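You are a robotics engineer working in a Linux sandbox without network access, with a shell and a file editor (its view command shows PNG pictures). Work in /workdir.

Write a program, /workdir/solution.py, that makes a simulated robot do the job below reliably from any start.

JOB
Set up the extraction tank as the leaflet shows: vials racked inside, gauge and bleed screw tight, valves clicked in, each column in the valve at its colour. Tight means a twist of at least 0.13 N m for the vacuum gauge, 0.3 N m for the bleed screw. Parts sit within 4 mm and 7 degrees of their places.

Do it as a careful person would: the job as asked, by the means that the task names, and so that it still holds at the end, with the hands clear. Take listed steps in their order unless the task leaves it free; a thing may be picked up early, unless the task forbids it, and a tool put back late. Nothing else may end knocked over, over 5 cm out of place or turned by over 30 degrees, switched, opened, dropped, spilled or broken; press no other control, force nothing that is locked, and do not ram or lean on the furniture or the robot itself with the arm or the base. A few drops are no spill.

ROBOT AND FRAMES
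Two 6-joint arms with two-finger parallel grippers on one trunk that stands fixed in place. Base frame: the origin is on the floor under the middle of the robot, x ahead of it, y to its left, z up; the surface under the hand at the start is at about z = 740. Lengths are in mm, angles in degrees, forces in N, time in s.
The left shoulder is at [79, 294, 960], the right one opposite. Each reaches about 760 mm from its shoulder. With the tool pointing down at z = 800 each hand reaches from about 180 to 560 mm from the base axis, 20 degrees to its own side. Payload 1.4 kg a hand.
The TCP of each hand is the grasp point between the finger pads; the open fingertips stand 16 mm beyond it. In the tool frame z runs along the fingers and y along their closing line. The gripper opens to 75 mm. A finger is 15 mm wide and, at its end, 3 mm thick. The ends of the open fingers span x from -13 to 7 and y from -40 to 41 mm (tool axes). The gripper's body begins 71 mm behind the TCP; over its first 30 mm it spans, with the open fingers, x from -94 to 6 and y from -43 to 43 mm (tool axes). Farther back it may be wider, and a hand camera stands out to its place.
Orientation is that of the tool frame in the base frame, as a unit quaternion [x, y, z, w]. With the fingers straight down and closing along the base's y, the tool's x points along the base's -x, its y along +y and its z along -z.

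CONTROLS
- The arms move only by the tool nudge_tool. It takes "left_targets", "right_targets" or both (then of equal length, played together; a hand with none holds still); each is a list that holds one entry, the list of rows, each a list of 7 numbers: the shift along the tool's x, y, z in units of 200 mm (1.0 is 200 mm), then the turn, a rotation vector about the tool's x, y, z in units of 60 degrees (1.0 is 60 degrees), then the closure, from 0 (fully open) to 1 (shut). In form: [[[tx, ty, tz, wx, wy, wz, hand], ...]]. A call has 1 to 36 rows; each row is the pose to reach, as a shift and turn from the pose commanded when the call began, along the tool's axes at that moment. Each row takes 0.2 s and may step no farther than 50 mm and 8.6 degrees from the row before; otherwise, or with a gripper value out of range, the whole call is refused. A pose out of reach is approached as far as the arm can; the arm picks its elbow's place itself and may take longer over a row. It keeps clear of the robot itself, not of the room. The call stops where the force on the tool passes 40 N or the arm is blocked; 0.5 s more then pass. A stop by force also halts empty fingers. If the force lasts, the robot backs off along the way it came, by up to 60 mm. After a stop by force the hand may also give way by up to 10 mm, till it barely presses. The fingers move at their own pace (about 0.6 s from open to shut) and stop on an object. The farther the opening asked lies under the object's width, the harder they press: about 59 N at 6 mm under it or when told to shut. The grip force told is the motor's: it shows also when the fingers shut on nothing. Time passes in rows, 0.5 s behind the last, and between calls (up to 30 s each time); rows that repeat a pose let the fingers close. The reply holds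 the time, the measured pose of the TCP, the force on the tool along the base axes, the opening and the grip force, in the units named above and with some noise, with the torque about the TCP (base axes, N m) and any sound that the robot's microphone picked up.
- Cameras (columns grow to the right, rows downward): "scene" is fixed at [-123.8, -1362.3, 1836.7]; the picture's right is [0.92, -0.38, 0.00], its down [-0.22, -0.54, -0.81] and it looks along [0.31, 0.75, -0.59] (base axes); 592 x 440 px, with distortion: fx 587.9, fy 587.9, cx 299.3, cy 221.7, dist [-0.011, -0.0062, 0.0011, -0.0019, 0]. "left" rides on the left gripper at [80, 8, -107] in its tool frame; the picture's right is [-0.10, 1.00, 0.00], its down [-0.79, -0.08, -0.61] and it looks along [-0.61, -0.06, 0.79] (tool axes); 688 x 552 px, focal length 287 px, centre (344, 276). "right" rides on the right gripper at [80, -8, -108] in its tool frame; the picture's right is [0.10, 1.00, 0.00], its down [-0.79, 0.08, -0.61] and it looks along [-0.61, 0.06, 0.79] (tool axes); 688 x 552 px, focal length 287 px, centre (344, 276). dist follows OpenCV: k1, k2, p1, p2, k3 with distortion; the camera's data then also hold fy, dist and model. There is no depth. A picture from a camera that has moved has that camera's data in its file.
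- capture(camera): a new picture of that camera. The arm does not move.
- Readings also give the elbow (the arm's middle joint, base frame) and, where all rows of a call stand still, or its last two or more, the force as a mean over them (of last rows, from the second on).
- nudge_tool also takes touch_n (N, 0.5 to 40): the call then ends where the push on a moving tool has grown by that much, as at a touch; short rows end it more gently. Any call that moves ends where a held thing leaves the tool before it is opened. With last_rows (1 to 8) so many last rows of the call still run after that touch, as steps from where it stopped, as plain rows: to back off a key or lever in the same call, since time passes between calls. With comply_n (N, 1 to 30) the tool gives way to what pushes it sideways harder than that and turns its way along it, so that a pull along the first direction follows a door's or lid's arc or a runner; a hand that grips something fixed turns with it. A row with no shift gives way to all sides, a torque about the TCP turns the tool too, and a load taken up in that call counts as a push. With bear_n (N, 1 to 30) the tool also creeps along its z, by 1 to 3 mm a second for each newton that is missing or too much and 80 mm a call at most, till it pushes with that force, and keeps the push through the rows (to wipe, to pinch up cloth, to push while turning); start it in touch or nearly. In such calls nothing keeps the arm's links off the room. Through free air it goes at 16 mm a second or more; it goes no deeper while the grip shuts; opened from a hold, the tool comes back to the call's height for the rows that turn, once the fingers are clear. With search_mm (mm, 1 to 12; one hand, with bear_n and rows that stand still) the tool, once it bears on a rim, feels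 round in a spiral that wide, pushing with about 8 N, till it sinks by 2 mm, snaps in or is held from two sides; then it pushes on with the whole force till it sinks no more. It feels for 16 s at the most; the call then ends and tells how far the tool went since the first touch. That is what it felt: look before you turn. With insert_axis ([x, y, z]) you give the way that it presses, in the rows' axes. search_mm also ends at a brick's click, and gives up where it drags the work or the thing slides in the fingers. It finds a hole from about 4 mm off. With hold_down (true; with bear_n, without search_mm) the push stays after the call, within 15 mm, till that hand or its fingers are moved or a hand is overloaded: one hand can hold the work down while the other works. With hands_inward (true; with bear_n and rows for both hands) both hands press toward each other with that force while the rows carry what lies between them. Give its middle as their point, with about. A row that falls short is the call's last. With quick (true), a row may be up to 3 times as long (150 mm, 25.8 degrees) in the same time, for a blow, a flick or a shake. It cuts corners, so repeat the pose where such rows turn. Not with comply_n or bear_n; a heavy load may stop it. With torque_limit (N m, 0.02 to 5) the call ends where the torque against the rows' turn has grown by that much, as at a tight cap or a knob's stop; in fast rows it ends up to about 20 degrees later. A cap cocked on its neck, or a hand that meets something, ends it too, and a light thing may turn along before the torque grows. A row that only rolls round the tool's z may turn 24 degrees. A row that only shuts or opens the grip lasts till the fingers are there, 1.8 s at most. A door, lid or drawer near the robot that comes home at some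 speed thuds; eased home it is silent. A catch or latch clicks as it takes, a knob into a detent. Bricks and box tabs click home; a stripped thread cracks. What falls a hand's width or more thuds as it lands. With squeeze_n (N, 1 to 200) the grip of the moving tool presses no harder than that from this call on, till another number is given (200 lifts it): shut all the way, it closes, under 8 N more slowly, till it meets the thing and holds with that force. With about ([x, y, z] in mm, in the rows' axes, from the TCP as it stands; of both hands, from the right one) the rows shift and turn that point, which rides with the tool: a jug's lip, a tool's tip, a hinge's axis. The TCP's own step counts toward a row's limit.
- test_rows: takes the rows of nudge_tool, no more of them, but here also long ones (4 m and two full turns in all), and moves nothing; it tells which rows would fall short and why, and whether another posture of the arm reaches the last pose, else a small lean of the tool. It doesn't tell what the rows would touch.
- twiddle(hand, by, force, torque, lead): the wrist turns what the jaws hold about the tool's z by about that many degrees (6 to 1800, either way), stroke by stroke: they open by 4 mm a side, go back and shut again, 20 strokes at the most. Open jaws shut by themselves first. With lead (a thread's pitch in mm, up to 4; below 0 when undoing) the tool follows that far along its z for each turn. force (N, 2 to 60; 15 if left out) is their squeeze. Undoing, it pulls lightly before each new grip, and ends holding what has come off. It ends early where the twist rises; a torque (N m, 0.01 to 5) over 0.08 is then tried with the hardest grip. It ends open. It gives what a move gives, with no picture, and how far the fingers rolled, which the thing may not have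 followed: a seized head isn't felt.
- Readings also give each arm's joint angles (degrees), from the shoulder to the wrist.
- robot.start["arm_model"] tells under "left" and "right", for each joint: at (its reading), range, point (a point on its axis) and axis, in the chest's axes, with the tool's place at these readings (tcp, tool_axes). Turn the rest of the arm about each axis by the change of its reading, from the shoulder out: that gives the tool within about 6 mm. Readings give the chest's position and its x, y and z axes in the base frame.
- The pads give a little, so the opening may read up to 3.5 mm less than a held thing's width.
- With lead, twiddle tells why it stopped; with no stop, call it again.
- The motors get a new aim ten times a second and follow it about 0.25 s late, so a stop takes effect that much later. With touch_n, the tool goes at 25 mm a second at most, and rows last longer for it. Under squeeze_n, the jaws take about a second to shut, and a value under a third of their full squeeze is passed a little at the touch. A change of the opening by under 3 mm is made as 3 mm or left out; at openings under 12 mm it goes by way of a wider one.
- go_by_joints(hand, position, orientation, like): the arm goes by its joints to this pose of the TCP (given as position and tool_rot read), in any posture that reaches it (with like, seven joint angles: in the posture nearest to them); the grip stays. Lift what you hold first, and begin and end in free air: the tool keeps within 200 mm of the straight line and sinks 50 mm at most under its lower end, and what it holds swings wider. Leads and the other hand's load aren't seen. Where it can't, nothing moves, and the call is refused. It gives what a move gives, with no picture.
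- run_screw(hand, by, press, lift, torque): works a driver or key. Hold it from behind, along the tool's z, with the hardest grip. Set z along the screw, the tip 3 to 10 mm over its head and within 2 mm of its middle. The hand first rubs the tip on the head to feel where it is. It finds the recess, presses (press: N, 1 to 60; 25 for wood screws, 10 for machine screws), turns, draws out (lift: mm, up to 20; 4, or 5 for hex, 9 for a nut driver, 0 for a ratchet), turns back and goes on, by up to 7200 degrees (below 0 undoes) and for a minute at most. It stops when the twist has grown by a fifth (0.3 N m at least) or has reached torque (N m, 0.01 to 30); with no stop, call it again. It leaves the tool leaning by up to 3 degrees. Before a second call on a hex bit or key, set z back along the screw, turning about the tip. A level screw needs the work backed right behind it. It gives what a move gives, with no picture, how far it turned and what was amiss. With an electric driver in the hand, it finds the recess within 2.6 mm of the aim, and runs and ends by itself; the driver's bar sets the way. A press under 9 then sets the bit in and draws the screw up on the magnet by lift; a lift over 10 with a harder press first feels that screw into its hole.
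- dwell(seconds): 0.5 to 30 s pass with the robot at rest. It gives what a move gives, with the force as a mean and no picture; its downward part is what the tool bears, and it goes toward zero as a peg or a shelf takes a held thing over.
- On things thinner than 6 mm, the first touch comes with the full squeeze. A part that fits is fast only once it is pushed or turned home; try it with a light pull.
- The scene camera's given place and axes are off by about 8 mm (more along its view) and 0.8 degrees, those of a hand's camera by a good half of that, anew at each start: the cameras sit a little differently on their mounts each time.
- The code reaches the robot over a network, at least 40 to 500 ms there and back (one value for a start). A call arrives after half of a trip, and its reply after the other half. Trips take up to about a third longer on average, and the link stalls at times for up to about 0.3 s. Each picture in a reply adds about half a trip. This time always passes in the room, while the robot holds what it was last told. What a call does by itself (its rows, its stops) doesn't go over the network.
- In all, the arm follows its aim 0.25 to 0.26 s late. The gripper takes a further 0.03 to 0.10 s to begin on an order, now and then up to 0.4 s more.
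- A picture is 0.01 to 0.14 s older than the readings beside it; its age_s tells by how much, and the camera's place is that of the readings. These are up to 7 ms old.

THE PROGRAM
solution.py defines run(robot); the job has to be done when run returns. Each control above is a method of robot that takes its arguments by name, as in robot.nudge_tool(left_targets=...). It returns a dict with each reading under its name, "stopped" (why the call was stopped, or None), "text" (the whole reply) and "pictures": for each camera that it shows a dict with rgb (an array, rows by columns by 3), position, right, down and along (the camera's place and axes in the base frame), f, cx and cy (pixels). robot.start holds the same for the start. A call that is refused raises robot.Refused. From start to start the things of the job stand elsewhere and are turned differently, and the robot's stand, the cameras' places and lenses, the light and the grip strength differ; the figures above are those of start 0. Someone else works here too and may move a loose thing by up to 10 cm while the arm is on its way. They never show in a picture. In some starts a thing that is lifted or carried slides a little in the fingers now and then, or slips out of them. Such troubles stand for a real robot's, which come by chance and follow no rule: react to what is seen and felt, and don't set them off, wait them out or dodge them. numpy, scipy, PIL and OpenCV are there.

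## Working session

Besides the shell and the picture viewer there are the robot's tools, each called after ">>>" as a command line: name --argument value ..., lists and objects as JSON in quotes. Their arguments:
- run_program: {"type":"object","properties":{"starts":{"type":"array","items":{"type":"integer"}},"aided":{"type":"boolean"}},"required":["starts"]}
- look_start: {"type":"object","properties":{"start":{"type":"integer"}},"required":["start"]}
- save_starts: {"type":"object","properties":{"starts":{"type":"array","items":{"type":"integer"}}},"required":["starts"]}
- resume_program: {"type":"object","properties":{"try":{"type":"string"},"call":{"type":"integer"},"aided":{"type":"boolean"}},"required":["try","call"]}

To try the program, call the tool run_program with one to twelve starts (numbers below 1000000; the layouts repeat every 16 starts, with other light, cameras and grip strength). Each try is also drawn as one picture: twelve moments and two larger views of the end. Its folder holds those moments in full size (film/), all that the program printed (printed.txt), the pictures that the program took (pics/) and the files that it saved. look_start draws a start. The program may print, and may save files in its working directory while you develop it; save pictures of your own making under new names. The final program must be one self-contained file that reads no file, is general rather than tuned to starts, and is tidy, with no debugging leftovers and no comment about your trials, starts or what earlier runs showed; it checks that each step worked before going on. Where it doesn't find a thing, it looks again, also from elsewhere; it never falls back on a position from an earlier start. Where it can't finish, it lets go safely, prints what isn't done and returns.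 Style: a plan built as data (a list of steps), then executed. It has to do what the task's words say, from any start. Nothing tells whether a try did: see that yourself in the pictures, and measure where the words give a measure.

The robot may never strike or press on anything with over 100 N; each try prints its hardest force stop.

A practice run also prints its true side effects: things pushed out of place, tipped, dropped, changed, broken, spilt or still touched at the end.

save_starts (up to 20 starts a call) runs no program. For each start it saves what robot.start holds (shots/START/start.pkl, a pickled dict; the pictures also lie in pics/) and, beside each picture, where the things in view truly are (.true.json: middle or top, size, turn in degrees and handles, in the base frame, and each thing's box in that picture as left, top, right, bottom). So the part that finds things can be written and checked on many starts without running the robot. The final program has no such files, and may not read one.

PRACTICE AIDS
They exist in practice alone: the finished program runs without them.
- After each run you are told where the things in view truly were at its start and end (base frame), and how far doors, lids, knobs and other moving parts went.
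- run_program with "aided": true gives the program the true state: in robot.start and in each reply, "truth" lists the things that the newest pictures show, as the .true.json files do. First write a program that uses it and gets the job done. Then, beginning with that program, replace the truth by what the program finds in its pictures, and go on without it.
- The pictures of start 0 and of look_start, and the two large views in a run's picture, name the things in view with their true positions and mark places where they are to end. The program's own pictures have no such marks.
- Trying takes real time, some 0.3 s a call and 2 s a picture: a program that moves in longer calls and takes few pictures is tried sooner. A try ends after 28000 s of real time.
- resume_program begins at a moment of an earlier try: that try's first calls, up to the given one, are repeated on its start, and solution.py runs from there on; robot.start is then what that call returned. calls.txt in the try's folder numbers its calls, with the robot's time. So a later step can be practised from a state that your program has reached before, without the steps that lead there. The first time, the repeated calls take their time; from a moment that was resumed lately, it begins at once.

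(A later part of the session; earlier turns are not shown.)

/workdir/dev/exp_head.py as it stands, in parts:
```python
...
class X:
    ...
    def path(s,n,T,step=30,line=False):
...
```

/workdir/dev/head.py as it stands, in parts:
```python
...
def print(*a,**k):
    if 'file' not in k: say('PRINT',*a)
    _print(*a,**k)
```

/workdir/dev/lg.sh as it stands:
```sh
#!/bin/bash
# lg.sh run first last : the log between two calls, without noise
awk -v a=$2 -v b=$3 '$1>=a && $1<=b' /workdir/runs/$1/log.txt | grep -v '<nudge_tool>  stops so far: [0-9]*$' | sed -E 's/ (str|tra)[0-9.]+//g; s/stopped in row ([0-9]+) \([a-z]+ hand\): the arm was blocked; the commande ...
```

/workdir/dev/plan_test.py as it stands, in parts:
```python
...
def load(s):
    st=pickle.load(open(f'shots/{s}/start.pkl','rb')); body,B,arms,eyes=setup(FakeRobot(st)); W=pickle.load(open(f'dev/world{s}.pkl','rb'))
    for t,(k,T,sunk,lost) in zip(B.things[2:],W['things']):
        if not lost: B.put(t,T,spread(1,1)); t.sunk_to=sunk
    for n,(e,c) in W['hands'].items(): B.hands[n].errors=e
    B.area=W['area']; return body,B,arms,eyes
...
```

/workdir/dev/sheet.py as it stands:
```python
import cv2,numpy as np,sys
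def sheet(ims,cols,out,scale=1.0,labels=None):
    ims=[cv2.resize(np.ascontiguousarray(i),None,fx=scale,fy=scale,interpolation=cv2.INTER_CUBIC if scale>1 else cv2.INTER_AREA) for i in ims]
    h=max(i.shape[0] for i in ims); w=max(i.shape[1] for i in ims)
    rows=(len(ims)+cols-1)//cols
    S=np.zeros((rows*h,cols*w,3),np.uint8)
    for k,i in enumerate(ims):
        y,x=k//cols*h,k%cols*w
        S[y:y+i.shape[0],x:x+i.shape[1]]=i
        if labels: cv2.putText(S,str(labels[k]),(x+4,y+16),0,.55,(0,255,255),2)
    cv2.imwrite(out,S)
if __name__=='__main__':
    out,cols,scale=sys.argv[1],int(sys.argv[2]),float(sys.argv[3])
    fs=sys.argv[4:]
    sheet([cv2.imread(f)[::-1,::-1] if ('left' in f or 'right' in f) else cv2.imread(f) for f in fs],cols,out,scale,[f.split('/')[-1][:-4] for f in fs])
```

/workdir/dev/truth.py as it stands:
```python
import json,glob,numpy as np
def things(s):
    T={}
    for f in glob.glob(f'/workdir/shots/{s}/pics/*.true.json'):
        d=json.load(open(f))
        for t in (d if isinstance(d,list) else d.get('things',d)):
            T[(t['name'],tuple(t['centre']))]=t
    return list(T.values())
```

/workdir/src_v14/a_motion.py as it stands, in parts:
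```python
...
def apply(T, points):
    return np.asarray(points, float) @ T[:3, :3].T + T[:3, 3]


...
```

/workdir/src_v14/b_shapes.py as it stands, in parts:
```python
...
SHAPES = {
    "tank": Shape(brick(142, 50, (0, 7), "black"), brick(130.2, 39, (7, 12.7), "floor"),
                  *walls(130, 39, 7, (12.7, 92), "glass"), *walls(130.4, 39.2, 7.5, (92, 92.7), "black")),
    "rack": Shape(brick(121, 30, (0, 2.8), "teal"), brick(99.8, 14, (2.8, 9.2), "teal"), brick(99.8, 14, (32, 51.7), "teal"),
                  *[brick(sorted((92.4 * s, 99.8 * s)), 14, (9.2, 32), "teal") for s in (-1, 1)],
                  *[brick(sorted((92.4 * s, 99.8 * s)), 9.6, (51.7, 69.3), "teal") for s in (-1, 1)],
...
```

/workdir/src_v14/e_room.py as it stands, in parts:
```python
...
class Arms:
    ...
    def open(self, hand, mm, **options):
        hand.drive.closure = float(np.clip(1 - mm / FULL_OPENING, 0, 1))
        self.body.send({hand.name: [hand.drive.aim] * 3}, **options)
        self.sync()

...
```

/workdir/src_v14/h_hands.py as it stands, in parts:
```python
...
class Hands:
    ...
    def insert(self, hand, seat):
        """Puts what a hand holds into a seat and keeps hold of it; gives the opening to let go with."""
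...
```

```bash
cd /workdir; for s in 23 27 28 29 32 33 34 36; do echo == $s; grep "PRINT\|NOT \|REFUSED\|RELOC\|MOVED\|leant\|COMB\|FLIPPED\|CAME\|SLID\|stopped" runs/014_start$s/log.txt | sed -E 's/ +/ /g' | cut -c1-150; done
```

```text
== 23
 60 168 RELOCATED valve [376.1 42.5 746.1] -> [329.3 89.7 745.8] axis [-0.2 -1. -0. ] None
 60 168 MOVED valve
 60 168 NOT PUT valve [-50.8 473.6 -1.2] lean 166.9
 120 307 SLID tank [496.8 -57.9 787.2] -> [496.1 -91.6 787.2]
 130 323 NOT ENTERED [ 0.4 -0.5 79. ] lean 0.4 
 138 333 NOT ENTERED [ 3.7 1.7 80.9] lean 1.5 
 152 361 NOT ENTERED [ 3. -0.1 81.2] lean 0.8 
 162 376 NOT ENTERED [ 3.2 4.6 80.1] lean 1.4 
 164 377 SLID tank [495.4 -91. 787.9] -> [495.5 -58.7 787.9]
 173 390 NOT ENTERED [ 1.7 -1.5 79.6] lean 0.7 
 227 498 SLID tank [422.9 -58. 788.1] -> [431.2 -57.6 788.1]
 270 575 NOT ENTERED [-7.4 -4.7 45.8] lean 1.2 
 282 592 NOT ENTERED [-2.3 -2. 33.4] lean 0.3 
 350 720 NOT ENTERED [ 0.4 -1.4 26.3] lean 0.6 
 358 731 NOT ENTERED [ 0.8 0.4 27.8] lean 0.2 
 369 756 NOT ENTERED [-1.2 -1.8 26.6] lean 0.6 
 378 769 NOT ENTERED [-0.6 -2.8 29.9] lean 0.8 
 388 783 NOT ENTERED [-0.7 -0.2 29.4] lean 0.2 
 399 809 NOT ENTERED [-1.4 0. 30.2] lean 0.4 
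 410 825 NOT ENTERED [-0.4 -1.4 29.7] lean 0.2 
 413 826 PRINT Trying again, since the vial doesn't go into the rack.
 473 930 PRINT Trying again, since the fingers don't get round the vial.
 484 944 PRINT Trying again, since the fingers don't get round the vial.
 610 1231 <nudge_tool> stopped in row 3 (left hand): the torque grew by the amount asked; the commanded pose is now the measured one stopped in row 3 
 616 1240 <nudge_tool> stopped in row 4 (left hand): the torque grew by the amount asked; the commanded pose is now the measured one stopped in row 4 
 742 1587 <nudge_tool> stopped in row 11 (right hand): the torque grew by the amount asked; the commanded pose is now the measured one stopped in row 
 748 1597 <nudge_tool> stopped in row 3 (right hand): the torque grew by the amount asked; the commanded pose is now the measured one stopped in row 3
 819 1750 NOT ENTERED [ 1. -1.7 10.8] lean 1.3 
 827 1761 NOT ENTERED [ 1.1 -0.6 10.9] lean 2.9 
 829 1763 CAME ALONG
 835 1770 NOT PUT valve [-0.7 -0.7 12.5] lean 1.6
 841 1787 RELOCATED valve [428.2 -24.5 874.3] -> [428.7 -23.9 868.7] axis [-0. -0. 1.] lid
 913 1942 NOT ENTERED [ 2.4 -0.9 8.9] lean 0.8 
 924 1957 NOT ENTERED [ 2.7 -1. 9.1] lean 3.8 
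 973 2056 NOT ENTERED [-0.5 -0.4 9.8] lean 0.5 
 983 2071 NOT ENTERED [ 1.5 0.2 12.3] lean 1.9 
 994 2086 NOT ENTERED [-0.6 -0.5 10.4] lean 0.6 
1134 2384 NOT ENTERED [10. -9.1 10.7] lean 2.9 
== 27
 287 624 NOT ENTERED [ 1.3 0.7 43.8] lean 0.3 
 295 635 NOT ENTERED [ 0.2 0.9 43.3] lean 0.3 
 307 666 NOT ENTERED [ 0. 0.3 48.2] lean 0.5 
 316 680 NOT ENTERED [ 1.9 1.7 42.5] lean 0.1 
 328 698 NOT ENTERED [-0.9 0.3 43. ] lean 0.6 
 393 841 NOT ENTERED [-2.9 -3.5 9.2] lean 0.8 
 458 1016 <nudge_tool> stopped in row 14 (left hand): the torque grew by the amount asked; the commanded pose is now the measured one stopped in row 1
 464 1028 <nudge_tool> stopped in row 3 (left hand): the torque grew by the amount asked; the commanded pose is now the measured one stopped in row 3 
 591 1392 <nudge_tool> stopped in row 5 (right hand): the torque grew by the amount asked; the commanded pose is now the measured one stopped in row 5
 597 1403 <nudge_tool> stopped in row 3 (right hand): the torque grew by the amount asked; the commanded pose is now the measured one stopped in row 3
 674 1585 <nudge_tool> stopped in row 3 (right hand): the force on the tool passed its limit at 40 N (the readings are from after the stop); the comma
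 723 1713 NOT ENTERED [ 7.9 1.8 10.5] lean 1.8 
 743 1751 COMB valve
 813 2003 PRINT Trying again, since the valve is nowhere to be seen.
 819 2018 COMB valve
 873 2212 PRINT .body.robot.capture(camera=hand.name)["pictures"][hand.name]
== 28
 178 350 NOT ENTERED [-1.3 -0.7 31.6] lean 0.3 
 311 565 NOT ENTERED [-3.3 -4. 9.9] lean 0.7 
 373 712 <nudge_tool> stopped in row 3 (right hand): the torque grew by the amount asked; the commanded pose is now the measured one stopped in row 3 
 379 720 <nudge_tool> stopped in row 3 (right hand): the torque grew by the amount asked; the commanded pose is now the measured one stopped in row 3 
 503 1031 <nudge_tool> stopped in row 3 (right hand): the torque grew by the amount asked; the commanded pose is now the measured one stopped in row 3
 555 1133 <nudge_tool> stopped in row 3 (right hand): the force on the tool passed its limit at 40 N (the readings are from after the stop); the comma
 693 1421 NOT ENTERED [ 7.5 2.5 11.1] lean 4.5 
 806 1630 NOT ENTERED [ 5.5 -7.5 13.8] lean 2.6 
 816 1640 NOT ENTERED [ 0.4 -9.3 0.7] lean 12.2 
 819 1642 PRINT Trying again, since there is no room for the hand at the yellow column.
 865 1739 NOT ENTERED [10. 7.8 1. ] lean 0.7 
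 948 1917 NOT ENTERED [7.5 3. 8.1] lean 2.8 
== 29
 143 284 NOT ENTERED [ 0. 0.2 32.3] lean 0.2 
 154 298 NOT ENTERED [ 0.6 -0.2 34. ] lean 0.3 
 288 533 NOT ENTERED [-4.1 -4.9 9. ] lean 0.4 
 350 677 <nudge_tool> stopped in row 3 (right hand): the torque grew by the amount asked; the commanded pose is now the measured one stopped in row 3 
 356 685 <nudge_tool> stopped in row 2 (right hand): the torque grew by the amount asked; the commanded pose is now the measured one stopped in row 2 
 373 719 <nudge_tool> stopped in row 5 (right hand): the held thing left the tool; the commanded pose is now the measured one stopped in row 5 (right 
 373 719 PRINT Trying again, since the screw has slipped out.
 389 751 RELOCATED screw [ 498.4 -454.2 787.1] -> [ 490.6 -451.1 752.8] axis [-0. 0. 1.] None
 505 1053 <nudge_tool> stopped in row 3 (right hand): the torque grew by the amount asked; the commanded pose is now the measured one stopped in row 3
 511 1062 <nudge_tool> stopped in row 3 (right hand): the torque grew by the amount asked; the commanded pose is now the measured one stopped in row 3
 543 1129 NOT ENTERED [-8.2 -4.2 11.8] lean 0.7 
 631 1292 PRINT Trying again, since the fingers don't get round the valve.
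 646 1344 RELOCATED valve [230.5 51. 745.4] -> [227.3 59.3 745.3] axis [1. 0.2 0. ] None
 646 1344 MOVED valve
 646 1344 NOT PUT valve [-72.5 232.4 -2. ] lean 100.4
== 32
 147 301 NOT ENTERED [-1.5 -0.9 28.6] lean 0.6 
 345 671 <nudge_tool> stopped in row 3 (right hand): the torque grew by the amount asked; the commanded pose is now the measured one stopped in row 3 
 351 679 <nudge_tool> stopped in row 3 (right hand): the torque grew by the amount asked; the commanded pose is now the measured one stopped in row 3 
 376 733 RELOCATED screw [ 498.2 -404.4 752.2] -> [ 401.1 -397.3 752.7] axis [ 0. -0. 1.] None
 376 733 MOVED screw
 376 733 NOT PUT screw [ -6.9 -159.7 -117. ] lean 0.2
 490 1033 <nudge_tool> stopped in row 10 (right hand): the torque grew by the amount asked; the commanded pose is now the measured one stopped in row 
 496 1044 <nudge_tool> stopped in row 8 (right hand): the torque grew by the amount asked; the commanded pose is now the measured one stopped in row 8
 648 1331 NOT PUT valve [1.8 0.7 9.7] lean 1.9
 698 1440 SLID lid [ 408. -125.3 849. ] -> [ 407.7 -193. 849. ]
 705 1451 NOT ENTERED [ -5.2 1.9 -10.5] lean 2.4 
 717 1467 NOT ENTERED [ -5.2 -0.7 -12. ] lean 1.7 
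 730 1484 NOT ENTERED [ -6.7 -1. -12.6] lean 2.5 
 739 1494 NOT ENTERED [ -2.4 -1.4 -12.4] lean 1.5 
 748 1506 NOT ENTERED [ -6.8 -1. -11.9] lean 1.7 
 760 1522 NOT ENTERED [ -5.6 1.2 -10.7] lean 2.3 
 770 1534 NOT ENTERED [ -4.7 -1.9 -12.7] lean 2.4 
 773 1536 PRINT Trying again, since the valve doesn't go into the lid.
 794 1577 SLID lid [ 406.1 -192.3 850.2] -> [ 407.1 -124. 850.2]
== 33
 98 253 PRINT Trying again, since the fingers don't get round the valve.
 130 329 NOT ENTERED [-0.1 -0.9 7.7] lean 0.5 
 141 342 NOT ENTERED [ 0.1 -1.3 4.1] lean 1.8 
 150 355 <nudge_tool> the left forearm leant on something, up to 5 N
 297 635 NOT ENTERED [ 0.1 -0.4 31.2] lean 0.1 
 308 651 NOT ENTERED [-0.1 1.6 29.2] lean 0.8 
 336 702 PRINT Trying again, since the fingers don't get round the vial.
 352 727 NOT ENTERED [ 8.3 0.3 34.9] lean 2.0 
 361 739 NOT ENTERED [ 7.8 -0.4 40.8] lean 1.7 
 376 772 NOT ENTERED [13.6 -0. 46.9] lean 3.5 
 406 828 RELOCATED vial [ 641.8 -429.9 773.6] -> [ 492.1 -434.7 778.4] axis [-0. 0. 1.] None
 406 828 MOVED vial
 406 828 NOT PUT vial [ 79.1 -117.8 -15.3] lean 1.2
 477 964 NOT ENTERED [-2.9 -1.8 9.6] lean 0.2 
 541 1116 <nudge_tool> stopped in row 5 (right hand): the torque grew by the amount asked; the commanded pose is now the measured one stopped in row 5
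 547 1126 <nudge_tool> stopped in row 3 (right hand): the torque grew by the amount asked; the commanded pose is now the measured one stopped in row 3
 675 1465 <nudge_tool> stopped in row 3 (right hand): the torque grew by the amount asked; the commanded pose is now the measured one stopped in row 3
 681 1475 <nudge_tool> stopped in row 9 (right hand): the torque grew by the amount asked; the commanded pose is now the measured one stopped in row 9
 834 1810 PRINT Trying again, since the fingers don't get round the valve.
 924 1984 PRINT Trying again, since the valve hasn't clicked in.
1054 2291 NOT ENTERED [6.5 1.3 8.5] lean 2.9 
== 34
 319 630 <nudge_tool> stopped in row 3 (left hand): the torque grew by the amount asked; the commanded pose is now the measured one stopped in row 3 (
 446 947 <nudge_tool> stopped in row 3 (right hand): the torque grew by the amount asked; the commanded pose is now the measured one stopped in row 3 
 452 955 <nudge_tool> stopped in row 3 (right hand): the torque grew by the amount asked; the commanded pose is now the measured one stopped in row 3 
 623 1294 COMB valve
 687 1480 PRINT Trying again, since the valve is nowhere to be seen.
 694 1500 COMB valve
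 759 1705 PRINT Trouble with valve 5 clicked in: the valve is nowhere to be seen.
 759 1705 COMB valve
 817 1880 PRINT Trouble with valve 5 clicked in: the valve is nowhere to be seen.
 817 1880 COMB valve
 826 1898 PRINT .body.robot.capture(camera=hand.name)["pictures"][hand.name]
== 36
 111 251 RELOCATED valve [386.6 -71.5 741.9] -> [388. -64.9 745.1] axis [-0.9 0.3 0. ] None
 111 251 MOVED valve
 111 251 NOT PUT valve [ 93.8 -110.3 -0.2] lean 89.5
 189 408 NOT ENTERED [-1.1 -0.3 33.4] lean 0.5 
 196 417 NOT ENTERED [ 1. -0.5 49.5] lean 0.1 
 229 474 NOT ENTERED [-1.6 -0.3 31.9] lean 0.7 
 241 490 NOT ENTERED [-3.1 -0. 34.4] lean 0.7 
 396 806 <nudge_tool> stopped in row 6 (right hand): the torque grew by the amount asked; the commanded pose is now the measured one stopped in row 6 
 402 815 <nudge_tool> stopped in row 3 (right hand): the torque grew by the amount asked; the commanded pose is now the measured one stopped in row 3 
 527 1143 <nudge_tool> stopped in row 15 (right hand): the torque grew by the amount asked; the commanded pose is now the measured one stopped in row 
 533 1155 <nudge_tool> stopped in row 11 (right hand): the torque grew by the amount asked; the commanded pose is now the measured one stopped in row 
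 566 1222 <nudge_tool> stopped in row 3 (right hand): the force on the tool passed its limit at 40 N (the readings are from after the stop); the comma
 650 1414 RELOCATED valve [ 407.5 -219.1 870.5] -> [ 349.8 -239.7 750.7] axis [-0.9 -0.3 -0.3] None
 650 1414 NOT PUT valve [-43.6 -15.7 -90.9] lean 105.1
 852 1834 NOT ENTERED [14.6 1.7 1.9] lean 3.4 
```

```bash
cd /workdir; grep -H "SLID" runs/01[34]*/log.txt | sed -E 's/ +/ /g' | cut -c1-150; cat dev/t_slid.py; cat dev/rep.py; dev/lg.sh 014_start32 686 706; dev/lg.sh 014_start23 112 131;  dev/lg.sh 014_start33 120 156 200
```

```text
runs/014_start23/log.txt: 120 307 SLID tank [496.8 -57.9 787.2] -> [496.1 -91.6 787.2]
runs/014_start23/log.txt: 164 377 SLID tank [495.4 -91. 787.9] -> [495.5 -58.7 787.9]
runs/014_start23/log.txt: 227 498 SLID tank [422.9 -58. 788.1] -> [431.2 -57.6 788.1]
runs/014_start32/log.txt: 698 1440 SLID lid [ 408. -125.3 849. ] -> [ 407.7 -193. 849. ]
runs/014_start32/log.txt: 794 1577 SLID lid [ 406.1 -192.3 850.2] -> [ 407.1 -124. 850.2]
"""t_slid.py run prev,call ...: take the held thing's in-hand pose from look prev, and look at call"""
from refit import *
for arg in sys.argv[1:]:
    run,kind,a,b=arg.split(','); a,b=int(a),int(b); rel=None
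    for k,B,eyes,v in looks(run,a-1,b):
        t=min(eyes.parts[kind],key=lambda t:1e9 if t.lost else norm(t.middle()-v.hand.pose()[:3,3]))
        if k==a: rel=inverse(v.eye())@t.pose()
        if k==b:
            B.cov[:]=0; B.put(t,v.eye()@rel,grip_doubt(1,2)+spread(.2,.5),v.hand,v.hand.pose()[:3,3]); v.hand.held=t; before=t.local.copy(); t0=time.time()
            f=Fit(v,t,t.pose(),B.doubt(t,v.hand.camera)+spread(1.5,.4 if t.big else 2),B.scene(t)); sh=eyes.absorb(v)
            print(arg,'plain %.2f'%f.support,'-> %.2f'%sh[t],(t.local-before)[:3,3],np.degrees(turn_of(t.local[:3,:3]@before[:3,:3].T)),'%.1fs'%(time.time()-t0)); v.hand.held=None
from lib import *
import time
from truth import things as truth_things
class End(Exception): pass
def load_calls(run):
    start,calls=pickle.load(open(f'/workdir/runs/{run}/calls.pkl','rb'))
    files=sorted((f for f in glob.glob(f'/workdir/runs/{run}/pics/*.png') if not os.path.basename(f).startswith('000_')),key=lambda f:int(os.path.basename(f).split('_')[0]))
    for c in calls:
        if c[0]=='capture' and not isinstance(c[2],str):
            for p in c[2]['pictures'].values():
                if isinstance(p['rgb'],int): p['rgb']=files[p['rgb']]
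    return start,calls
class Replay:
    Refused=KeyError
    def __init__(s,run):
        s.start,s.calls=load_calls(run); s.k=0; s.npic=0
    def __getattr__(s,name):
        def call(**k):
            if s.k>=len(s.calls): raise End()
            n,k0,r=s.calls[s.k][:3]; s.k+=1
            if n!=name: raise End('diverged at %d: %s for %s'%(s.k,name,n))
            s.npic+=name=='capture'
            return full(r)
        return call
def full(r):
    if r.get('pictures'): r=dict(r); r['pictures']={n:{**p,'rgb':np.ascontiguousarray(cv2.imread(p['rgb'])[...,::-1]) if isinstance(p['rgb'],str) else cv2.imdecode(p['rgb'],-1)} for n,p in r['pictures'].items()}
    return r
def setup(robot):
    body=Body(robot); B=Belief(body,robot.start['pictures']); arms=Arms(body,B); return body,B,arms,Eyes(body,B,arms)
def shots_of(run):
    "(hand, picture, readings) of every capture"
    R=Replay(run); body=Body(R); out=[]
    for c in R.calls:
        n,k,r=c[:3]
        if isinstance(r,str) or n=='test_rows': continue
        if n=='capture': out.append((k['camera'],full(r)['pictures'][k['camera']],c[3] if len(c)>3 else body.readings()))
        else: body.take(r)
    return R.start,out
def offline_survey(run):
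    start,S=shots_of(run); body,B,arms,eyes=setup(FakeRobot(start)); V=[]; left=list(S)
    def views_of(hand,looks,origin=(0,0)):
        for _ in looks:
            if not left or left[0][0]!=hand.name: return
            n,p,r=left.pop(0); V.append(View(B,hand,p,r)); V[-1].grey=hand.grey; yield V[-1]
    eyes.views_of=views_of; eyes.survey(); return B,eyes,V
def wire(view,B,things,s=2,gain=150):
    B.advance(view.readings); eye=view.hand.camera.pose()
    im=np.ascontiguousarray(cv2.resize(np.clip(view.image*gain,0,255).astype(np.uint8)[...,::-1],None,fx=s,fy=s,interpolation=cv2.INTER_CUBIC))
    for t in things:
        T=t.pose(); pts=t.shape.edges(apply(inverse(T),eye[:3,3]),3)[0]; px,l=view.project(eye,apply(T,pts))
        for p in px[(l[:,2]>30)&view.inside(px)]: cv2.circle(im,tuple(np.round(((p+.5)*s-.5)*16).astype(int)),10,(0,255,0),-1,cv2.LINE_AA,4)
    return np.ascontiguousarray(im[::-1,::-1])
def compare(B,s):
    TT=truth_things(s%16); C=np.array([t['centre'] for t in TT]); lid=B.things[2]
    W=[T for k,T in true_things(s) if k=='lid'][0]@inverse(lid.pose()); o=[]
    for t in B.things[2:]:
        if t.lost: o.append(t.kind[:3]+':LOST'); continue
        c=apply(W,t.middle()); d=np.linalg.norm(C-c,axis=1).min()
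        if d>4 and t.kind not in('strip','tray'): o.append('%s:%.1f'%(t.kind[:3],d) if d<15 else '%s(%d,%d,%d)'%(t.kind[:3],*c))
    return ' '.join(o)
688 look l rac0.48
692 straddle (307 18 756 y-172 p-14) err [-1.1 0.6 -0.3] open 28
693 grasp 13.0/14.4 59N
695 look l rac0.38 val0.90 shift [-0.5 0.1 -0.1] 1.3deg
698 SLID lid [408. -125.3 849. ] -> [407.7 -193. 849. ]
698 look l tan0.49 rac0.18 via0.57 via0.41 via0.15 via0.40 via0.15 gau0.06 scr0.05 val0.18 val0.36 val0.72 shift [-0.2 -0. -0.1] 0.6deg
700 look l tan0.36 rac0.17 via0.15 via0.17 scr0.02 val0.25 val0.31 val0.76 shift [-0.1 0. 0.2] 0.7deg
700 carry (395 -259 901 y-15 p77) open 13.0 [2.1 -1.4 25.3] lean 1.4
700 side look [2.1 -1.4 25.3] -> [2.1 -1.4 25.3] lean 1.4
702 lower [-0.1 0.6 13.4] -> [-0.2 0.6 2.6] F [-0.9 0.4 1. ]
703 push 11 [-5.4 3.2 -15.3] F [1.3 -1.2 8.8] lean 2.7
705 look l tan0.44 lid0.42 rac0.20 via0.52 via0.43 via0.56 via0.16 scr0.07 val0.13 val0.41 val1.00 shift [0.2 0. 0.3] 0.2deg
705 NOT ENTERED [-5.2 1.9 -10.5] lean 2.4 
113 look r rac0.60
115 straddle (315 -150 793 y90 p12) err [0.5 -0.8 0.2] open 42
116 grasp 27.5/28.0 60N
118 look r rac0.62 shift [-0.2 0.6 0. ] 0.6deg
120 SLID tank [496.8 -57.9 787.2] -> [496.1 -91.6 787.2]
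120 look r tan0.57 rac0.78 shift [0.1 -1.2 -0.7] 1.5deg
122 look r rac0.83 shift [-0. 0.5 0.2] 0.7deg
122 carry (491 -128 893 y90 p12) open 27.5 [-4.3 1. 84.3] lean 1.3
127 lower [0.2 -1.1 87.3] -> [0.6 -1.6 77.9] F [4.8 2.4 7.8]
128 look r rac0.77 shift [-0.2 0. 0.3] 0.0deg
129 push 5 [-0.2 -0.7 78.5] F [-3.6 -1.2 3.4] lean 0.4
130 NOT ENTERED [0.4 -0.5 79. ] lean 0.4 
121 stays strip [495.1 -19.6 747. ] -> [495. -19.5 747.1] axis [0. -0. 1.] None
123 carry (395 -21 803 y-135 p-38) open 13.0 [0.4 -5.5 30.6] lean 5.6
123 side look [0.4 -5.5 30.6] -> [0.4 -5.5 30.6] lean 5.6
128 lower [-0.7 -0.4 12.7] -> [-0.4 -1. 7.1] F [-0.3 0.5 4.4]
129 push 5 [-1.2 -1.3 6. ] F [-0.7 2.2 6.1] lean 0.3
130 NOT ENTERED [-0.1 -0.9 7.7] lean 0.5 
133 look l val0.89 shift [-2.2 -0.2 0.7] 3.6deg
138 lower [-1. -0.5 7.8] -> [0.3 -0.5 5. ] F [-2.8 2.9 5.8]
139 push 5 [-0. -1.3 3.7] F [-1. 3. 7.7] lean 0.8
141 look l val0.69 shift [-1. -0. 0.3] 1.6deg
141 NOT ENTERED [0.1 -1.3 4.1] lean 1.8 
144 look l val0.87 shift [-0.4 -0.1 0.7] 0.1deg
144 side look [0.3 -2.3 21.1] -> [0.3 -2.3 21.1] lean 2.3
148 lower [-1. -0.1 11.9] -> [-0.4 1.2 11.1] F [-3.7 3. 4.9]
149 push 5 [-3.3 3. 2. ] F [-0.8 0.9 6.8] lean 0.7
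150 <nudge_tool> the left forearm leant on something, up to 5 N
151 look l val0.70 shift [-0.4 -0. -0.1] 0.6deg
151 entered [-1. -1.1 3.3] lean 0.6 
155 look l 
155 put valve [-0.9 -1.3 3.3] lean 2.2
```

```bash
cd /workdir; cat dev/t_survey.py; cat dev/t_valves.py; cat dev/dry.py; cat dev/sub.py; cat dev/refit.py; cat dev/lib.py | head -40
```

```text
from rep import *
for run in sys.argv[1:]:
    t0=time.time(); B,eyes,V=offline_survey(run); print(run,len(V),compare(B,int(run.split('start')[1])),'%.0fs'%(time.time()-t0),flush=True)
"""t_valves.py run x,y [x,y..]: replays the survey; lists valve candidates; crops of all views round the points -> v/a.png"""
from rep import *
run=sys.argv[1]; pts=[np.array([*map(float,a.split(',')),747.]) for a in sys.argv[2:]]
_c=Search.candidates; _v=Search.verify
def cand(s,kind,*a):
    r=_c(s,kind,*a)
    if kind=='valve':
        print('-- search, views',len(s.views))
        for sc,T,h in r:
            ends=[T,T@end_for_end(kind)] if abs(T[2,2])<.5 else [T]
            th,su=max((_v(s,kind,e,h) for e in ends),key=lambda p:p[1])
            if su>.35 or sc>.25: print('  ',th.middle().round(0),'up %.1f'%T[2,2],'score %.2f support %.2f'%(sc,su))
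    return r
Search.candidates=cand
B,eyes,V=offline_survey(run)
print([t.middle().round(0) for t in eyes.parts['valve'] if not t.lost])
ims=[]
for p in pts:
    row=[]
    for k,v in enumerate(V):
        px,l=v.project(v.eye(),p[None])
        if l[0,2]>30 and v.inside(px,0)[0]:
            im=np.clip(v.image*150,0,255).astype(np.uint8)[...,::-1]; r=45
            im=cv2.copyMakeBorder(im,r,r,r,r,cv2.BORDER_CONSTANT); x,y=px[0].astype(int)
            c=np.ascontiguousarray(cv2.resize(im[y:y+2*r,x:x+2*r],None,fx=2,fy=2,interpolation=cv2.INTER_CUBIC)[::-1,::-1]); cv2.putText(c,'%d d%d'%(k,np.linalg.norm(l[0])),(3,12),0,.4,(0,255,255),1); row.append((np.linalg.norm(l[0]),c))
    row=[c for _,c in sorted(row,key=lambda a:a[0])[:8]]
    ims+=row+[np.zeros((180,180,3),np.uint8)]*(8-len(row))
sheet(ims,8,'/workdir/v/%s.png'%run[-2:])
"""dry run of the plan on a saved world: ideal arms, no pictures. args: S or S:seed (a loose thing is moved now and then)"""
import sys,pickle,glob,os
src=''.join(open(f).read() for f in sorted(glob.glob('/workdir/src/*.py')))
open('/tmp/all.py','w').write(src); os.chdir('/tmp'); exec(compile(src,'/tmp/all.py','exec'))
WIDTH=[0]
def follow(self,paths,wrenches=None,slop=0,**o):
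    for n,p in paths.items():
        d=self.drives[n]; d.q=d.aim=d.motors=np.array(p[-1]); d.opening=WIDTH[0] if d.closure>=1 else 75*(1-d.closure)
        d.torque=np.array([0,0,.2+(TURNS.pop() if 'torque_limit' in o and TURNS else 'torque_limit' in o)])
        assert d.q.shape==(6,)
    return True
TURNS=[]
Body.follow=follow
Body.send=lambda s,aims,**o:follow(s,aims)
Body.take=lambda s,r:r
Eyes.look=lambda s,h,*a,**k:{}
Eyes.snap=lambda s,h:None
Eyes.has_come_along=lambda *a:False
Eyes.absorb=lambda s,v,*a,**k:{t:1 for t in s.belief.known()}
_g=Hands.shut
def shut(s,h,t,g,*a,**k): WIDTH[0]=g.width; return _g(s,h,t,g,*a,**k)
Hands.shut=shut
_p=Hands.press
def press(s,h,pushes): _p(s,h,pushes); s.body.snaps+=len(pushes)>1
Hands.press=press
_d=Hands.draw
def draw(s,*a,**k): WIDTH[0]=7; return _d(s,*a,**k)
Hands.draw=draw
_t=Hands.screw_down
def screw_down(s,t,seat,tq): TURNS[:]=[0,0]; h=_t(s,t,seat,tq); t.local=seat.frame; return h
Hands.screw_down=screw_down
_f=Hands.feels_bench
def feels(s,h,x,y):
    rise=Arms.rise; Arms.rise=lambda *a:(rise(*a),OK.append(1)); OK=[]
    try: _f(s,h,x,y)
    finally: Arms.rise=rise
    return bool(OK) and x>EDGE[0]
Hands.feels_bench=feels; EDGE=[0]
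def scatter(B,t,rnd,far=100):
    "someone moves a loose thing"
    T=t.pose(); others=[o for o in B.known() if o is not t]
    for _ in range(200):
        a=rnd.uniform(0,6.3); d=rnd.uniform(40,far)*np.array([np.cos(a),np.sin(a),0]); N=turned(T,t.middle(),rnd.uniform(-1,1)*(15 if t.big else 180)); N=shifted(N,d)
        if t.sunk_to>BENCH+5 and not t.big: return
        c=apply(N,t.shape.cloud)
        if c[:,0].min()>EDGE[0]+10 and c[:,0].max()<720 and all(o.shape.distance(apply(inverse(o.pose()),c)).min()>6 for o in others): t.local=N; say('SCATTER',t.kind,t.middle()); return
def survey(self):
    B=self.belief; W=pickle.load(open(f'/workdir/dev/world{S}.pkl','rb'))
    for t,(k,T,sunk,lost) in zip(B.things[2:],W['things']):
        if not lost: B.put(t,T,spread(1,1)); t.sunk_to=sunk
    for n,(e,c) in W['hands'].items(): B.hands[n].errors=e
    EDGE[0]=self.parts['tank'][0].local[0,3]-335
    if SEED:
        rnd=np.random.default_rng(SEED*100+S)
        for t in B.known():
            if t.kind in('valve','gauge','screw',*COLOURS) and rnd.random()<.5: scatter(B,t,rnd)
        for h in B.hands.values(): h.errors[:6]=np.radians(rnd.normal(size=6)*[.7,.7,.7,2.2,1.3,1.8])
    B.area=self.extent()
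Eyes.survey=survey
exec(compile(open('/workdir/dev/head.py').read(),'/workdir/dev/head.py','exec'))
class Fake:
    Refused=KeyError
    def __init__(s,st): s.start=st
    def __getattr__(s,n): return lambda **k:dict(text='',stopped=None)
for A in sys.argv[1:]:
    S,SEED=map(int,(A+':0').split(':')[:2])
    LOG=open(f'/tmp/dry{A}.txt','w'); _print('==',A,flush=True); execute(Fake(pickle.load(open(f'/workdir/shots/{S}/start.pkl','rb'))),PLAN)
def sub(p,pairs):
    s=open(p).read()
    for a,b in pairs:
        assert s.count(a)==1,(p,s.count(a),a[:70])
        s=s.replace(a,b)
    open(p,'w').write(s)
def between(p,a,b,new):
    s=open(p).read(); i=s.index(a); j=s.index(b,i+1); open(p,'w').write(s[:i]+new+s[j:])
"""refit one kind in the stored looks of a run"""
from rep import *
def looks(run,a,b):
    start,calls=load_calls(run); L=pickle.load(open(f'/workdir/runs/{run}/looks.pkl','rb'))
    W=pickle.load(open(f'/workdir/runs/{run}/survey.pkl','rb')); body,B,arms,eyes=setup(FakeRobot(start))
    for n,(e,c) in W['hands'].items(): B.hands[n].errors=e; B.hands[n].camera.local=c
    L={l['call']:l for l in L}
    for k,(n,kw,r) in enumerate(calls[:b]):
        if isinstance(r,str) or n=='test_rows': continue
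        if n!='capture': body.take(r); continue
        if k+1 in L and k>=a:
            l=L[k+1]; h=B.hands[kw['camera']]; B.advance(body.readings()); h.camera.local=inverse(h.pose())@l['eye']
            for t in B.things[2:]: t.lost=True
            for kind,T,_ in l['things']:
                t=next(t for t in eyes.parts[kind] if t.lost); B.put(t,T,spread(1,1))
            yield k+1,B,eyes,View(B,h,full(r)['pictures'][h.name],body.readings())
if __name__=='__main__':
  for s in (0,7,12,5):
    log=open(f'/workdir/runs/010_start{s}/log.txt').read().split('\n'); a,b=[int(l.split()[0]) for l in log if "'rack_vial', 0" in l or "STEP ('set_lid" in l][:2]; o=[]
    for k,B,eyes,v in looks(f'010_start{s}',a,b):
        t=eyes.parts['rack'][0]; f=Fit(v,t,t.pose(),spread(2,.8),B.scene(t))
        if f.amount>25: o.append('%.2f/%d(%.1f %.1f %.1f)'%(f.support,f.amount,*f.moved[:3]))
    print(s,*o[:14])
"""loads src/*.py into one namespace; offline stubs"""
import glob,pickle,sys,types,numpy as np,cv2,os
np.set_printoptions(precision=2,suppress=True,linewidth=190)
sys.path.insert(0,'/workdir/dev')
for _f in sorted(glob.glob('/workdir/src/*.py')): exec(compile(open(_f).read(),_f,'exec'))
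from sheet import sheet
class FakeRobot:
    def __init__(s,start): s.start=start
def offline(start):
    body=Body(FakeRobot(start)); return body,Belief(body,start['pictures'])
def draw(view,fits,s=2,gain=150,crop=None):
    im=cv2.resize(np.clip(view.image*gain,0,255).astype(np.uint8)[...,::-1],None,fx=s,fy=s,interpolation=cv2.INTER_CUBIC)
    im=np.ascontiguousarray(im)
    for f in fits:
        if not hasattr(f,'errors'): continue
        px=view.project(np.eye(4),apply(f.relative,f.points))[0]
        for p,e,u in zip(px,f.errors,f.sure):
            c=(0,255,0) if abs(e)<.6 and u>.5 else (0,255,255) if abs(e)<1.2 and u>.5 else (0,0,255)
            cv2.circle(im,tuple(np.round(((p+.5)*s-.5)*16).astype(int)),int(8*s**.5),c,-1,cv2.LINE_AA,4)
    if crop is not None:
        x,y,r=crop; x=int(np.clip(x,r,688-r)); y=int(np.clip(y,r,552-r)); im=im[(y-r)*s:(y+r)*s,(x-r)*s:(x+r)*s]
    return np.ascontiguousarray(im[::-1,::-1])
KIND={'vacuum tank':'tank','vial rack':'rack','tank lid':'lid','collection vial':'vial','vacuum gauge':'gauge','bleed screw':'screw'}
def true_things(s):
    from truth import things
    out=[]; cols=None
    for t in things(s%16):
        if t['name'] in KIND: out.append((KIND[t['name']],frame([*t['centre'][:2],t['foot_top_z'][0]],spin(t['yaw']))))
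    return out
def readings_of(p): return {n:(q-BACKLASH*p['way']*(n==p['hand']),p['opening'] if n==p['hand'] else 75.) for n,q in p['qs'].items()}
def scene_of(B,thing): return [(t.shape,t.pose()) for t in B.known()+list(B.hands.values()) if t is not thing]
```

```bash
cd /workdir/dev; export OPENBLAS_NUM_THREADS=1; cat > /tmp/ext.py <<'E'
import sys; sys.path.insert(0,'/workdir/dev')
from lib import *
for S in range(16):
    W=pickle.load(open(f'/workdir/dev/world{S}.pkl','rb'))
    big=np.vstack([apply(T,SHAPES[k].extremes)[:,:2] for k,T,s,l in W['things'] if not l and SHAPES[k].radius>60])
    sm=np.array([apply(T,SHAPES[k].centre)[:2] for k,T,s,l in W['things'] if not l and SHAPES[k].radius<60])
    tank=[T for k,T,s,l in W['things'] if k=='tank'][0]
    print(S,'big',big.min(0).round(),big.max(0).round(),'small beyond: front %.0f back %.0f right %.0f left %.0f'%(big[:,0].min()-sm[:,0].min(),sm[:,0].max()-big[:,0].max(),big[:,1].min()-sm[:,1].min(),sm[:,1].max()-big[:,1].max()),'bigback-tank %.0f'%(big[:,0].max()-tank[0,3]),'tank',tank[:2,3].round(), 'lost',[k for k,T,s,l in W['things'] if l])
E
python /tmp/ext.py
```

```text
0 big [ 264. -362.] [642. 154.] small beyond: front -5 back -43 right 130 left 73 bigback-tank 60 tank [ 582. -128.] lost []
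1 big [ 311. -453.] [665.  52.] small beyond: front -17 back 21 right 75 left 55 bigback-tank 54 tank [ 611. -215.] lost []
2 big [ 183. -230.] [530. 260.] small beyond: front -14 back -32 right 144 left 68 bigback-tank 55 tank [475. -16.] lost []
3 big [ 149. -234.] [530. 274.] small beyond: front -50 back -18 right 48 left 47 bigback-tank 65 tank [465. -23.] lost []
4 big [ 208. -434.] [547.  57.] small beyond: front -2 back -17 right 145 left 70 bigback-tank 54 tank [ 493. -219.] lost []
5 big [ 321. -415.] [708. 104.] small beyond: front -2 back -16 right 152 left 64 bigback-tank 51 tank [ 657. -169.] lost []
6 big [ 281. -331.] [643. 159.] small beyond: front -8 back -59 right 151 left 77 bigback-tank 65 tank [ 578. -130.] lost []
7 big [ 344. -286.] [678. 212.] small beyond: front 26 back -32 right 134 left 447 bigback-tank 51 tank [626. -57.] lost []
8 big [ 218. -283.] [611. 208.] small beyond: front -53 back -4 right 96 left 66 bigback-tank 65 tank [546. -78.] lost []
9 big [ 265. -246.] [651. 260.] small beyond: front -4 back -60 right 99 left 81 bigback-tank 57 tank [594. -31.] lost []
10 big [ 279. -393.] [662. 248.] small beyond: front -27 back -26 right 57 left 35 bigback-tank 54 tank [608. -83.] lost []
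11 big [ 316. -327.] [682. 160.] small beyond: front -26 back 8 right 105 left 40 bigback-tank 54 tank [ 628. -109.] lost []
12 big [ 267. -352.] [646. 152.] small beyond: front -43 back -40 right 112 left 72 bigback-tank 77 tank [ 569. -113.] lost []
13 big [ 179. -384.] [544. 109.] small beyond: front -17 back -34 right 105 left 70 bigback-tank 61 tank [ 484. -156.] lost []
14 big [ 316. -390.] [709. 108.] small beyond: front -23 back -104 right 88 left 64 bigback-tank 62 tank [ 647. -168.] lost []
15 big [ 329. -306.] [676. 207.] small beyond: front -27 back -42 right 94 left 48 bigback-tank 55 tank [621. -76.] lost []
```

```bash
cd /workdir/dev; export OPENBLAS_NUM_THREADS=1; cat > final_truth.py <<'E'
"""final_truth.py runs: last truth of the parts, in the lid's frame"""
import sys,pickle,numpy as np
np.set_printoptions(precision=1,suppress=True,linewidth=190)
for run in sys.argv[1:]:
    start,calls=pickle.load(open(f'/workdir/runs/{run}/calls.pkl','rb'))
    T=[c[2]['truth'] for c in calls if not isinstance(c[2],str) and c[2].get('truth')][-3:]
    D={}
    for t in T:
        for k,x in enumerate(t): D[x['name'],tuple(np.round(np.array(x['centre'])/8))]=x
    lid=[x for x in D.values() if x['name']=='tank lid'][-1]; a=np.radians(lid['yaw']); R=np.array([[np.cos(a),np.sin(a),0],[-np.sin(a),np.cos(a),0],[0,0,1]])
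    o=[]
    for x in D.values():
        p=R@(np.array(x['centre'])-lid['centre'])
        if abs(p[0])<140 and abs(p[1])<40 and x is not lid:
            if any(w in x['name'] for w in('column','valve','vial')) and 'rack' not in x['name']: p[0]=(p[0]+17)%34-17
            o.append('%s(%.1f %.1f %.1f t%s)'%(x['name'].split()[-1][:3],*p,x['tilt']))
    print(run,' '.join(sorted(o)))
E
python final_truth.py 013_start19 013_start22 014_start{23,28,29,32,33,36,37}; python - <<'E'
import pickle
start,calls=pickle.load(open('/workdir/runs/014_start33/calls.pkl','rb'))
T=[c[2]['truth'] for c in calls if not isinstance(c[2],str) and c[2].get('truth')][-1]
for x in T:
    if 'column' in x['name'] or 'lid' in x['name']: print(x)
E
grep -h "put red\|put yel\|put gre\|put blu\|put pur" ../runs/014_start{23,28,29,32,33,36,37}/log.txt | sed -E 's/ +/ /g' | cut -d' ' -f5- | paste - - - - - | cut -c1-220
```

```text
013_start19 col(-1.0 0.6 55.0 t0) col(-1.0 1.2 55.0 t0) col(-2.0 0.4 55.0 t1) col(0.0 0.0 55.0 t0) col(0.0 1.8 55.0 t2) gau(-112.0 1.0 25.0 t0) rac(-1.0 1.0 -57.0 t0) scr(112.0 0.0 22.0 t0) tan(0.0 0.0 -60.0 t0) val(-0.0 0.2 14.0 t0) via(-1.0 0.8 -55.0 t0) via(-1.0 1.0 -55.0 t0) via(-1.0 1.4 -55.0 t0) via(-1.0 1.6 -55.0 t0) via(-1.0 2.2 -55.0 t0)
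013_start22 col(-2.0 1.0 55.0 t3) col(0.0 -0.0 55.0 t1) col(0.0 0.0 55.0 t0) col(0.0 0.0 55.0 t0) col(0.0 1.0 56.0 t1) gau(-112.0 -1.0 25.0 t0) rac(0.0 0.0 -57.0 t0) scr(112.0 1.0 22.0 t0) tan(-0.0 -1.0 -60.0 t0) val(0.0 0.0 14.0 t0) via(0.0 -0.0 -55.0 t0) via(0.0 -1.0 -55.0 t0) via(0.0 -1.0 -55.0 t0) via(0.0 0.0 -55.0 t0) via(0.0 1.0 -55.0 t0)
014_start23 col(-1.0 -0.0 55.0 t1) col(0.0 -0.0 55.0 t0) col(0.0 -1.0 55.0 t0) col(0.0 0.0 55.0 t0) col(1.0 0.0 55.0 t1) gau(-112.0 0.0 25.0 t0) rac(1.0 -1.0 -57.0 t0) scr(112.0 -0.0 22.0 t0) tan(1.0 -1.0 -60.0 t0) val(0.0 0.0 14.0 t1) via(0.0 -2.0 -55.0 t0) via(0.0 -2.0 -55.0 t0) via(1.0 -1.0 -55.0 t0) via(1.0 -1.0 -55.0 t0) via(1.0 -2.0 -55.0 t0)
014_start28 col(0.0 -1.0 55.0 t0) col(0.0 -1.0 55.0 t1) col(0.0 0.0 55.0 t0) col(0.0 0.0 55.0 t1) col(1.0 -0.0 55.0 t1) gau(-112.0 -1.0 25.0 t0) rac(-0.0 -2.0 -57.0 t0) scr(112.0 -0.0 22.0 t0) tan(0.0 0.0 -60.0 t0) val(0.0 -1.0 14.0 t1) via(0.0 -1.0 -55.0 t0) via(0.0 -2.0 -55.0 t0) via(0.0 -3.0 -55.0 t0) via(1.0 -2.0 -55.0 t0) via(1.0 -2.0 -55.0 t0)
014_start29 col(-1.0 -0.0 56.0 t1) col(0.0 0.0 55.0 t0) col(0.0 0.0 55.0 t1) col(0.0 1.0 56.0 t0) col(1.0 -0.0 55.0 t0) gau(-112.0 1.0 25.0 t0) rac(-1.0 -1.0 -57.0 t0) scr(112.0 -0.0 22.0 t0) tan(0.0 0.0 -60.0 t0) val(1.0 -0.0 14.0 t0) via(-1.0 -0.0 -55.0 t0) via(-1.0 -1.0 -55.0 t0) via(-1.0 -1.0 -55.0 t0) via(-1.0 0.0 -55.0 t0) via(-2.0 -1.0 -55.0 t0)
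014_start32 col(-1.0 0.0 55.0 t1) col(-1.0 1.0 55.0 t1) col(0.0 -0.0 55.0 t0) col(0.0 1.0 55.0 t0) col(0.0 1.0 55.0 t1) gau(-112.0 0.0 25.0 t0) rac(-1.0 -2.0 -57.0 t0) scr(112.0 -0.0 22.0 t0) tan(-0.0 -1.0 -60.0 t0) val(0.0 -0.0 14.0 t0) via(-1.0 -2.0 -55.0 t0) via(-1.0 -2.0 -55.0 t0) via(-1.0 -3.0 -55.0 t0) via(-1.0 -3.0 -55.0 t0) via(0.0 -3.0 -55.0 t0)
014_start33 col(-0.0 0.4 55.0 t1) col(-0.8 3.7 56.0 t4) col(-1.0 -1.2 55.0 t1) col(-1.0 0.0 55.0 t1) col(-1.0 0.2 55.0 t0) gau(-112.1 -0.1 25.0 t0) rac(-2.0 -0.9 -57.0 t0) scr(111.0 -0.9 22.0 t0) tan(-1.0 -1.0 -60.0 t0) val(0.0 0.0 14.0 t1) via(-2.0 -1.1 -55.0 t0) via(-3.0 -0.9 -55.0 t0) via(-3.0 -2.3 -55.0 t0) via(-3.0 0.3 -55.0 t0) via(-3.0 0.5 -55.0 t0)
014_start36 col(-0.0 -0.6 55.0 t0) col(-0.0 0.2 56.0 t0) col(-1.0 -0.2 55.0 t1) col(-1.0 -0.4 55.0 t1) col(1.0 -0.0 55.0 t1) gau(-112.0 -0.0 25.0 t0) rac(-1.0 -1.0 -57.0 t0) scr(112.0 -1.0 22.0 t0) tan(1.0 -1.0 -60.0 t0) val(0.0 0.0 14.0 t1) via(-1.0 -1.0 -55.0 t0) via(-1.0 -1.2 -55.0 t0) via(-1.0 -1.4 -55.0 t0) via(-1.0 -1.6 -55.0 t0) via(-2.0 -1.8 -55.0 t0)
014_start37 col(0.0 -0.0 55.0 t0) col(0.0 0.0 55.0 t0) col(0.0 0.0 55.0 t0) col(0.0 1.0 55.0 t0) col(1.0 2.0 55.0 t1) gau(-112.0 0.0 25.0 t0) rac(2.0 1.0 -57.0 t0) scr(112.0 1.0 22.0 t0) tan(1.0 1.0 -60.0 t0) val(0.0 0.0 14.0 t0) via(2.0 -0.0 -55.0 t0) via(2.0 1.0 -55.0 t0) via(2.0 2.0 -55.0 t0) via(3.0 1.0 -55.0 t0) via(3.0 1.0 -55.0 t0)
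{'name': 'tank lid', 'centre': [422.0, -244.0, 848.0], 'size': [260.0, 78.0, 37.0], 'yaw': -88.0, 'tilt': 0, 'foot_top_z': [829.0, 866.0]}
{'name': 'extraction column', 'centre': [420.0, -176.0, 903.0], 'size': [19.0, 19.0, 70.0], 'yaw': -58.0, 'tilt': 1, 'foot_top_z': [868.0, 939.0]}
{'name': 'extraction column', 'centre': [421.0, -209.0, 903.0], 'size': [19.0, 19.0, 70.0], 'yaw': 133.0, 'tilt': 0, 'foot_top_z': [868.0, 939.0]}
{'name': 'extraction column', 'centre': [422.0, -243.0, 903.0], 'size': [19.0, 19.0, 70.0], 'yaw': -147.0, 'tilt': 1, 'foot_top_z': [868.0, 939.0]}
{'name': 'extraction column', 'centre': [422.0, -277.0, 903.0], 'size': [19.0, 19.0, 70.0], 'yaw': 45.0, 'tilt': 1, 'foot_top_z': [868.0, 939.0]}
{'name': 'extraction column', 'centre': [428.0, -311.0, 904.0], 'size': [19.0, 19.0, 70.0], 'yaw': 53.0, 'tilt': 4, 'foot_top_z': [867.0, 940.0]}
[-0.5 -0.1 3.4] lean 1.0	[ 0.5 -1.4 0.8] lean 0.2	[ 1.6 -1.2 2.7] lean 4.9	[ 0.6 -1.5 -0. ] lean 1.7	[ 0.4 -0.8 -1.2] lean 0.9
red [ 1. 0.5 -2.2] lean 2.4	yellow [ 0.7 1.3 -1.5] lean 1.3	green [-0.1 -0.6 -0.6] lean 2.9	blue [-0.5 -0.4 1. ] lean 0.9	purple [-0.3 -0.9 -0.6] lean 3.9
red [0.1 0.9 1.4] lean 0.7	yellow [ 0.8 -0. 0.8] lean 0.8	green [ 1.8 1.6 -3.1] lean 2.2	blue [-0. -0.4 1.9] lean 0.4	purple [ 0.7 0.5 -0.3] lean 4.3
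red [ 1.7 1.5 -1.8] lean 4.5	yellow [ 1.5 1.5 -2.4] lean 3.8	green [ 0.4 -1.3 -1.3] lean 2.1	blue [ 0.6 0.3 -1. ] lean 3.0	purple [-0.2 -0.4 1.2] lean 0.6
red [ 1.4 0.3 -1.3] lean 4.6	yellow [ 1.2 0.8 -0.9] lean 0.5	[ 0.3 -0.1 -0.3] lean 3.9	[0.1 0.3 2.1] lean 1.3	[-0.5 -1.3 2.8] lean 2.0
red [ 1.9 0.9 -2. ] lean 1.7	yellow [-0.1 0.6 3.5] lean 1.9	green [ 1.6 0. -1.5] lean 2.7	blue [ 0.1 -0.2 2.6] lean 0.5	purple [0.2 0.1 1.7] lean 1.5
[ 1.2 -1.3 -2.7] lean 2.8	[ 0.4 -0. -0.6] lean 0.1	[ 1.1 0.2 -1.6] lean 3.1	[ 1.5 0.3 -1.9] lean 3.3	[ 1.6 1. -2.7] lean 1.5
```

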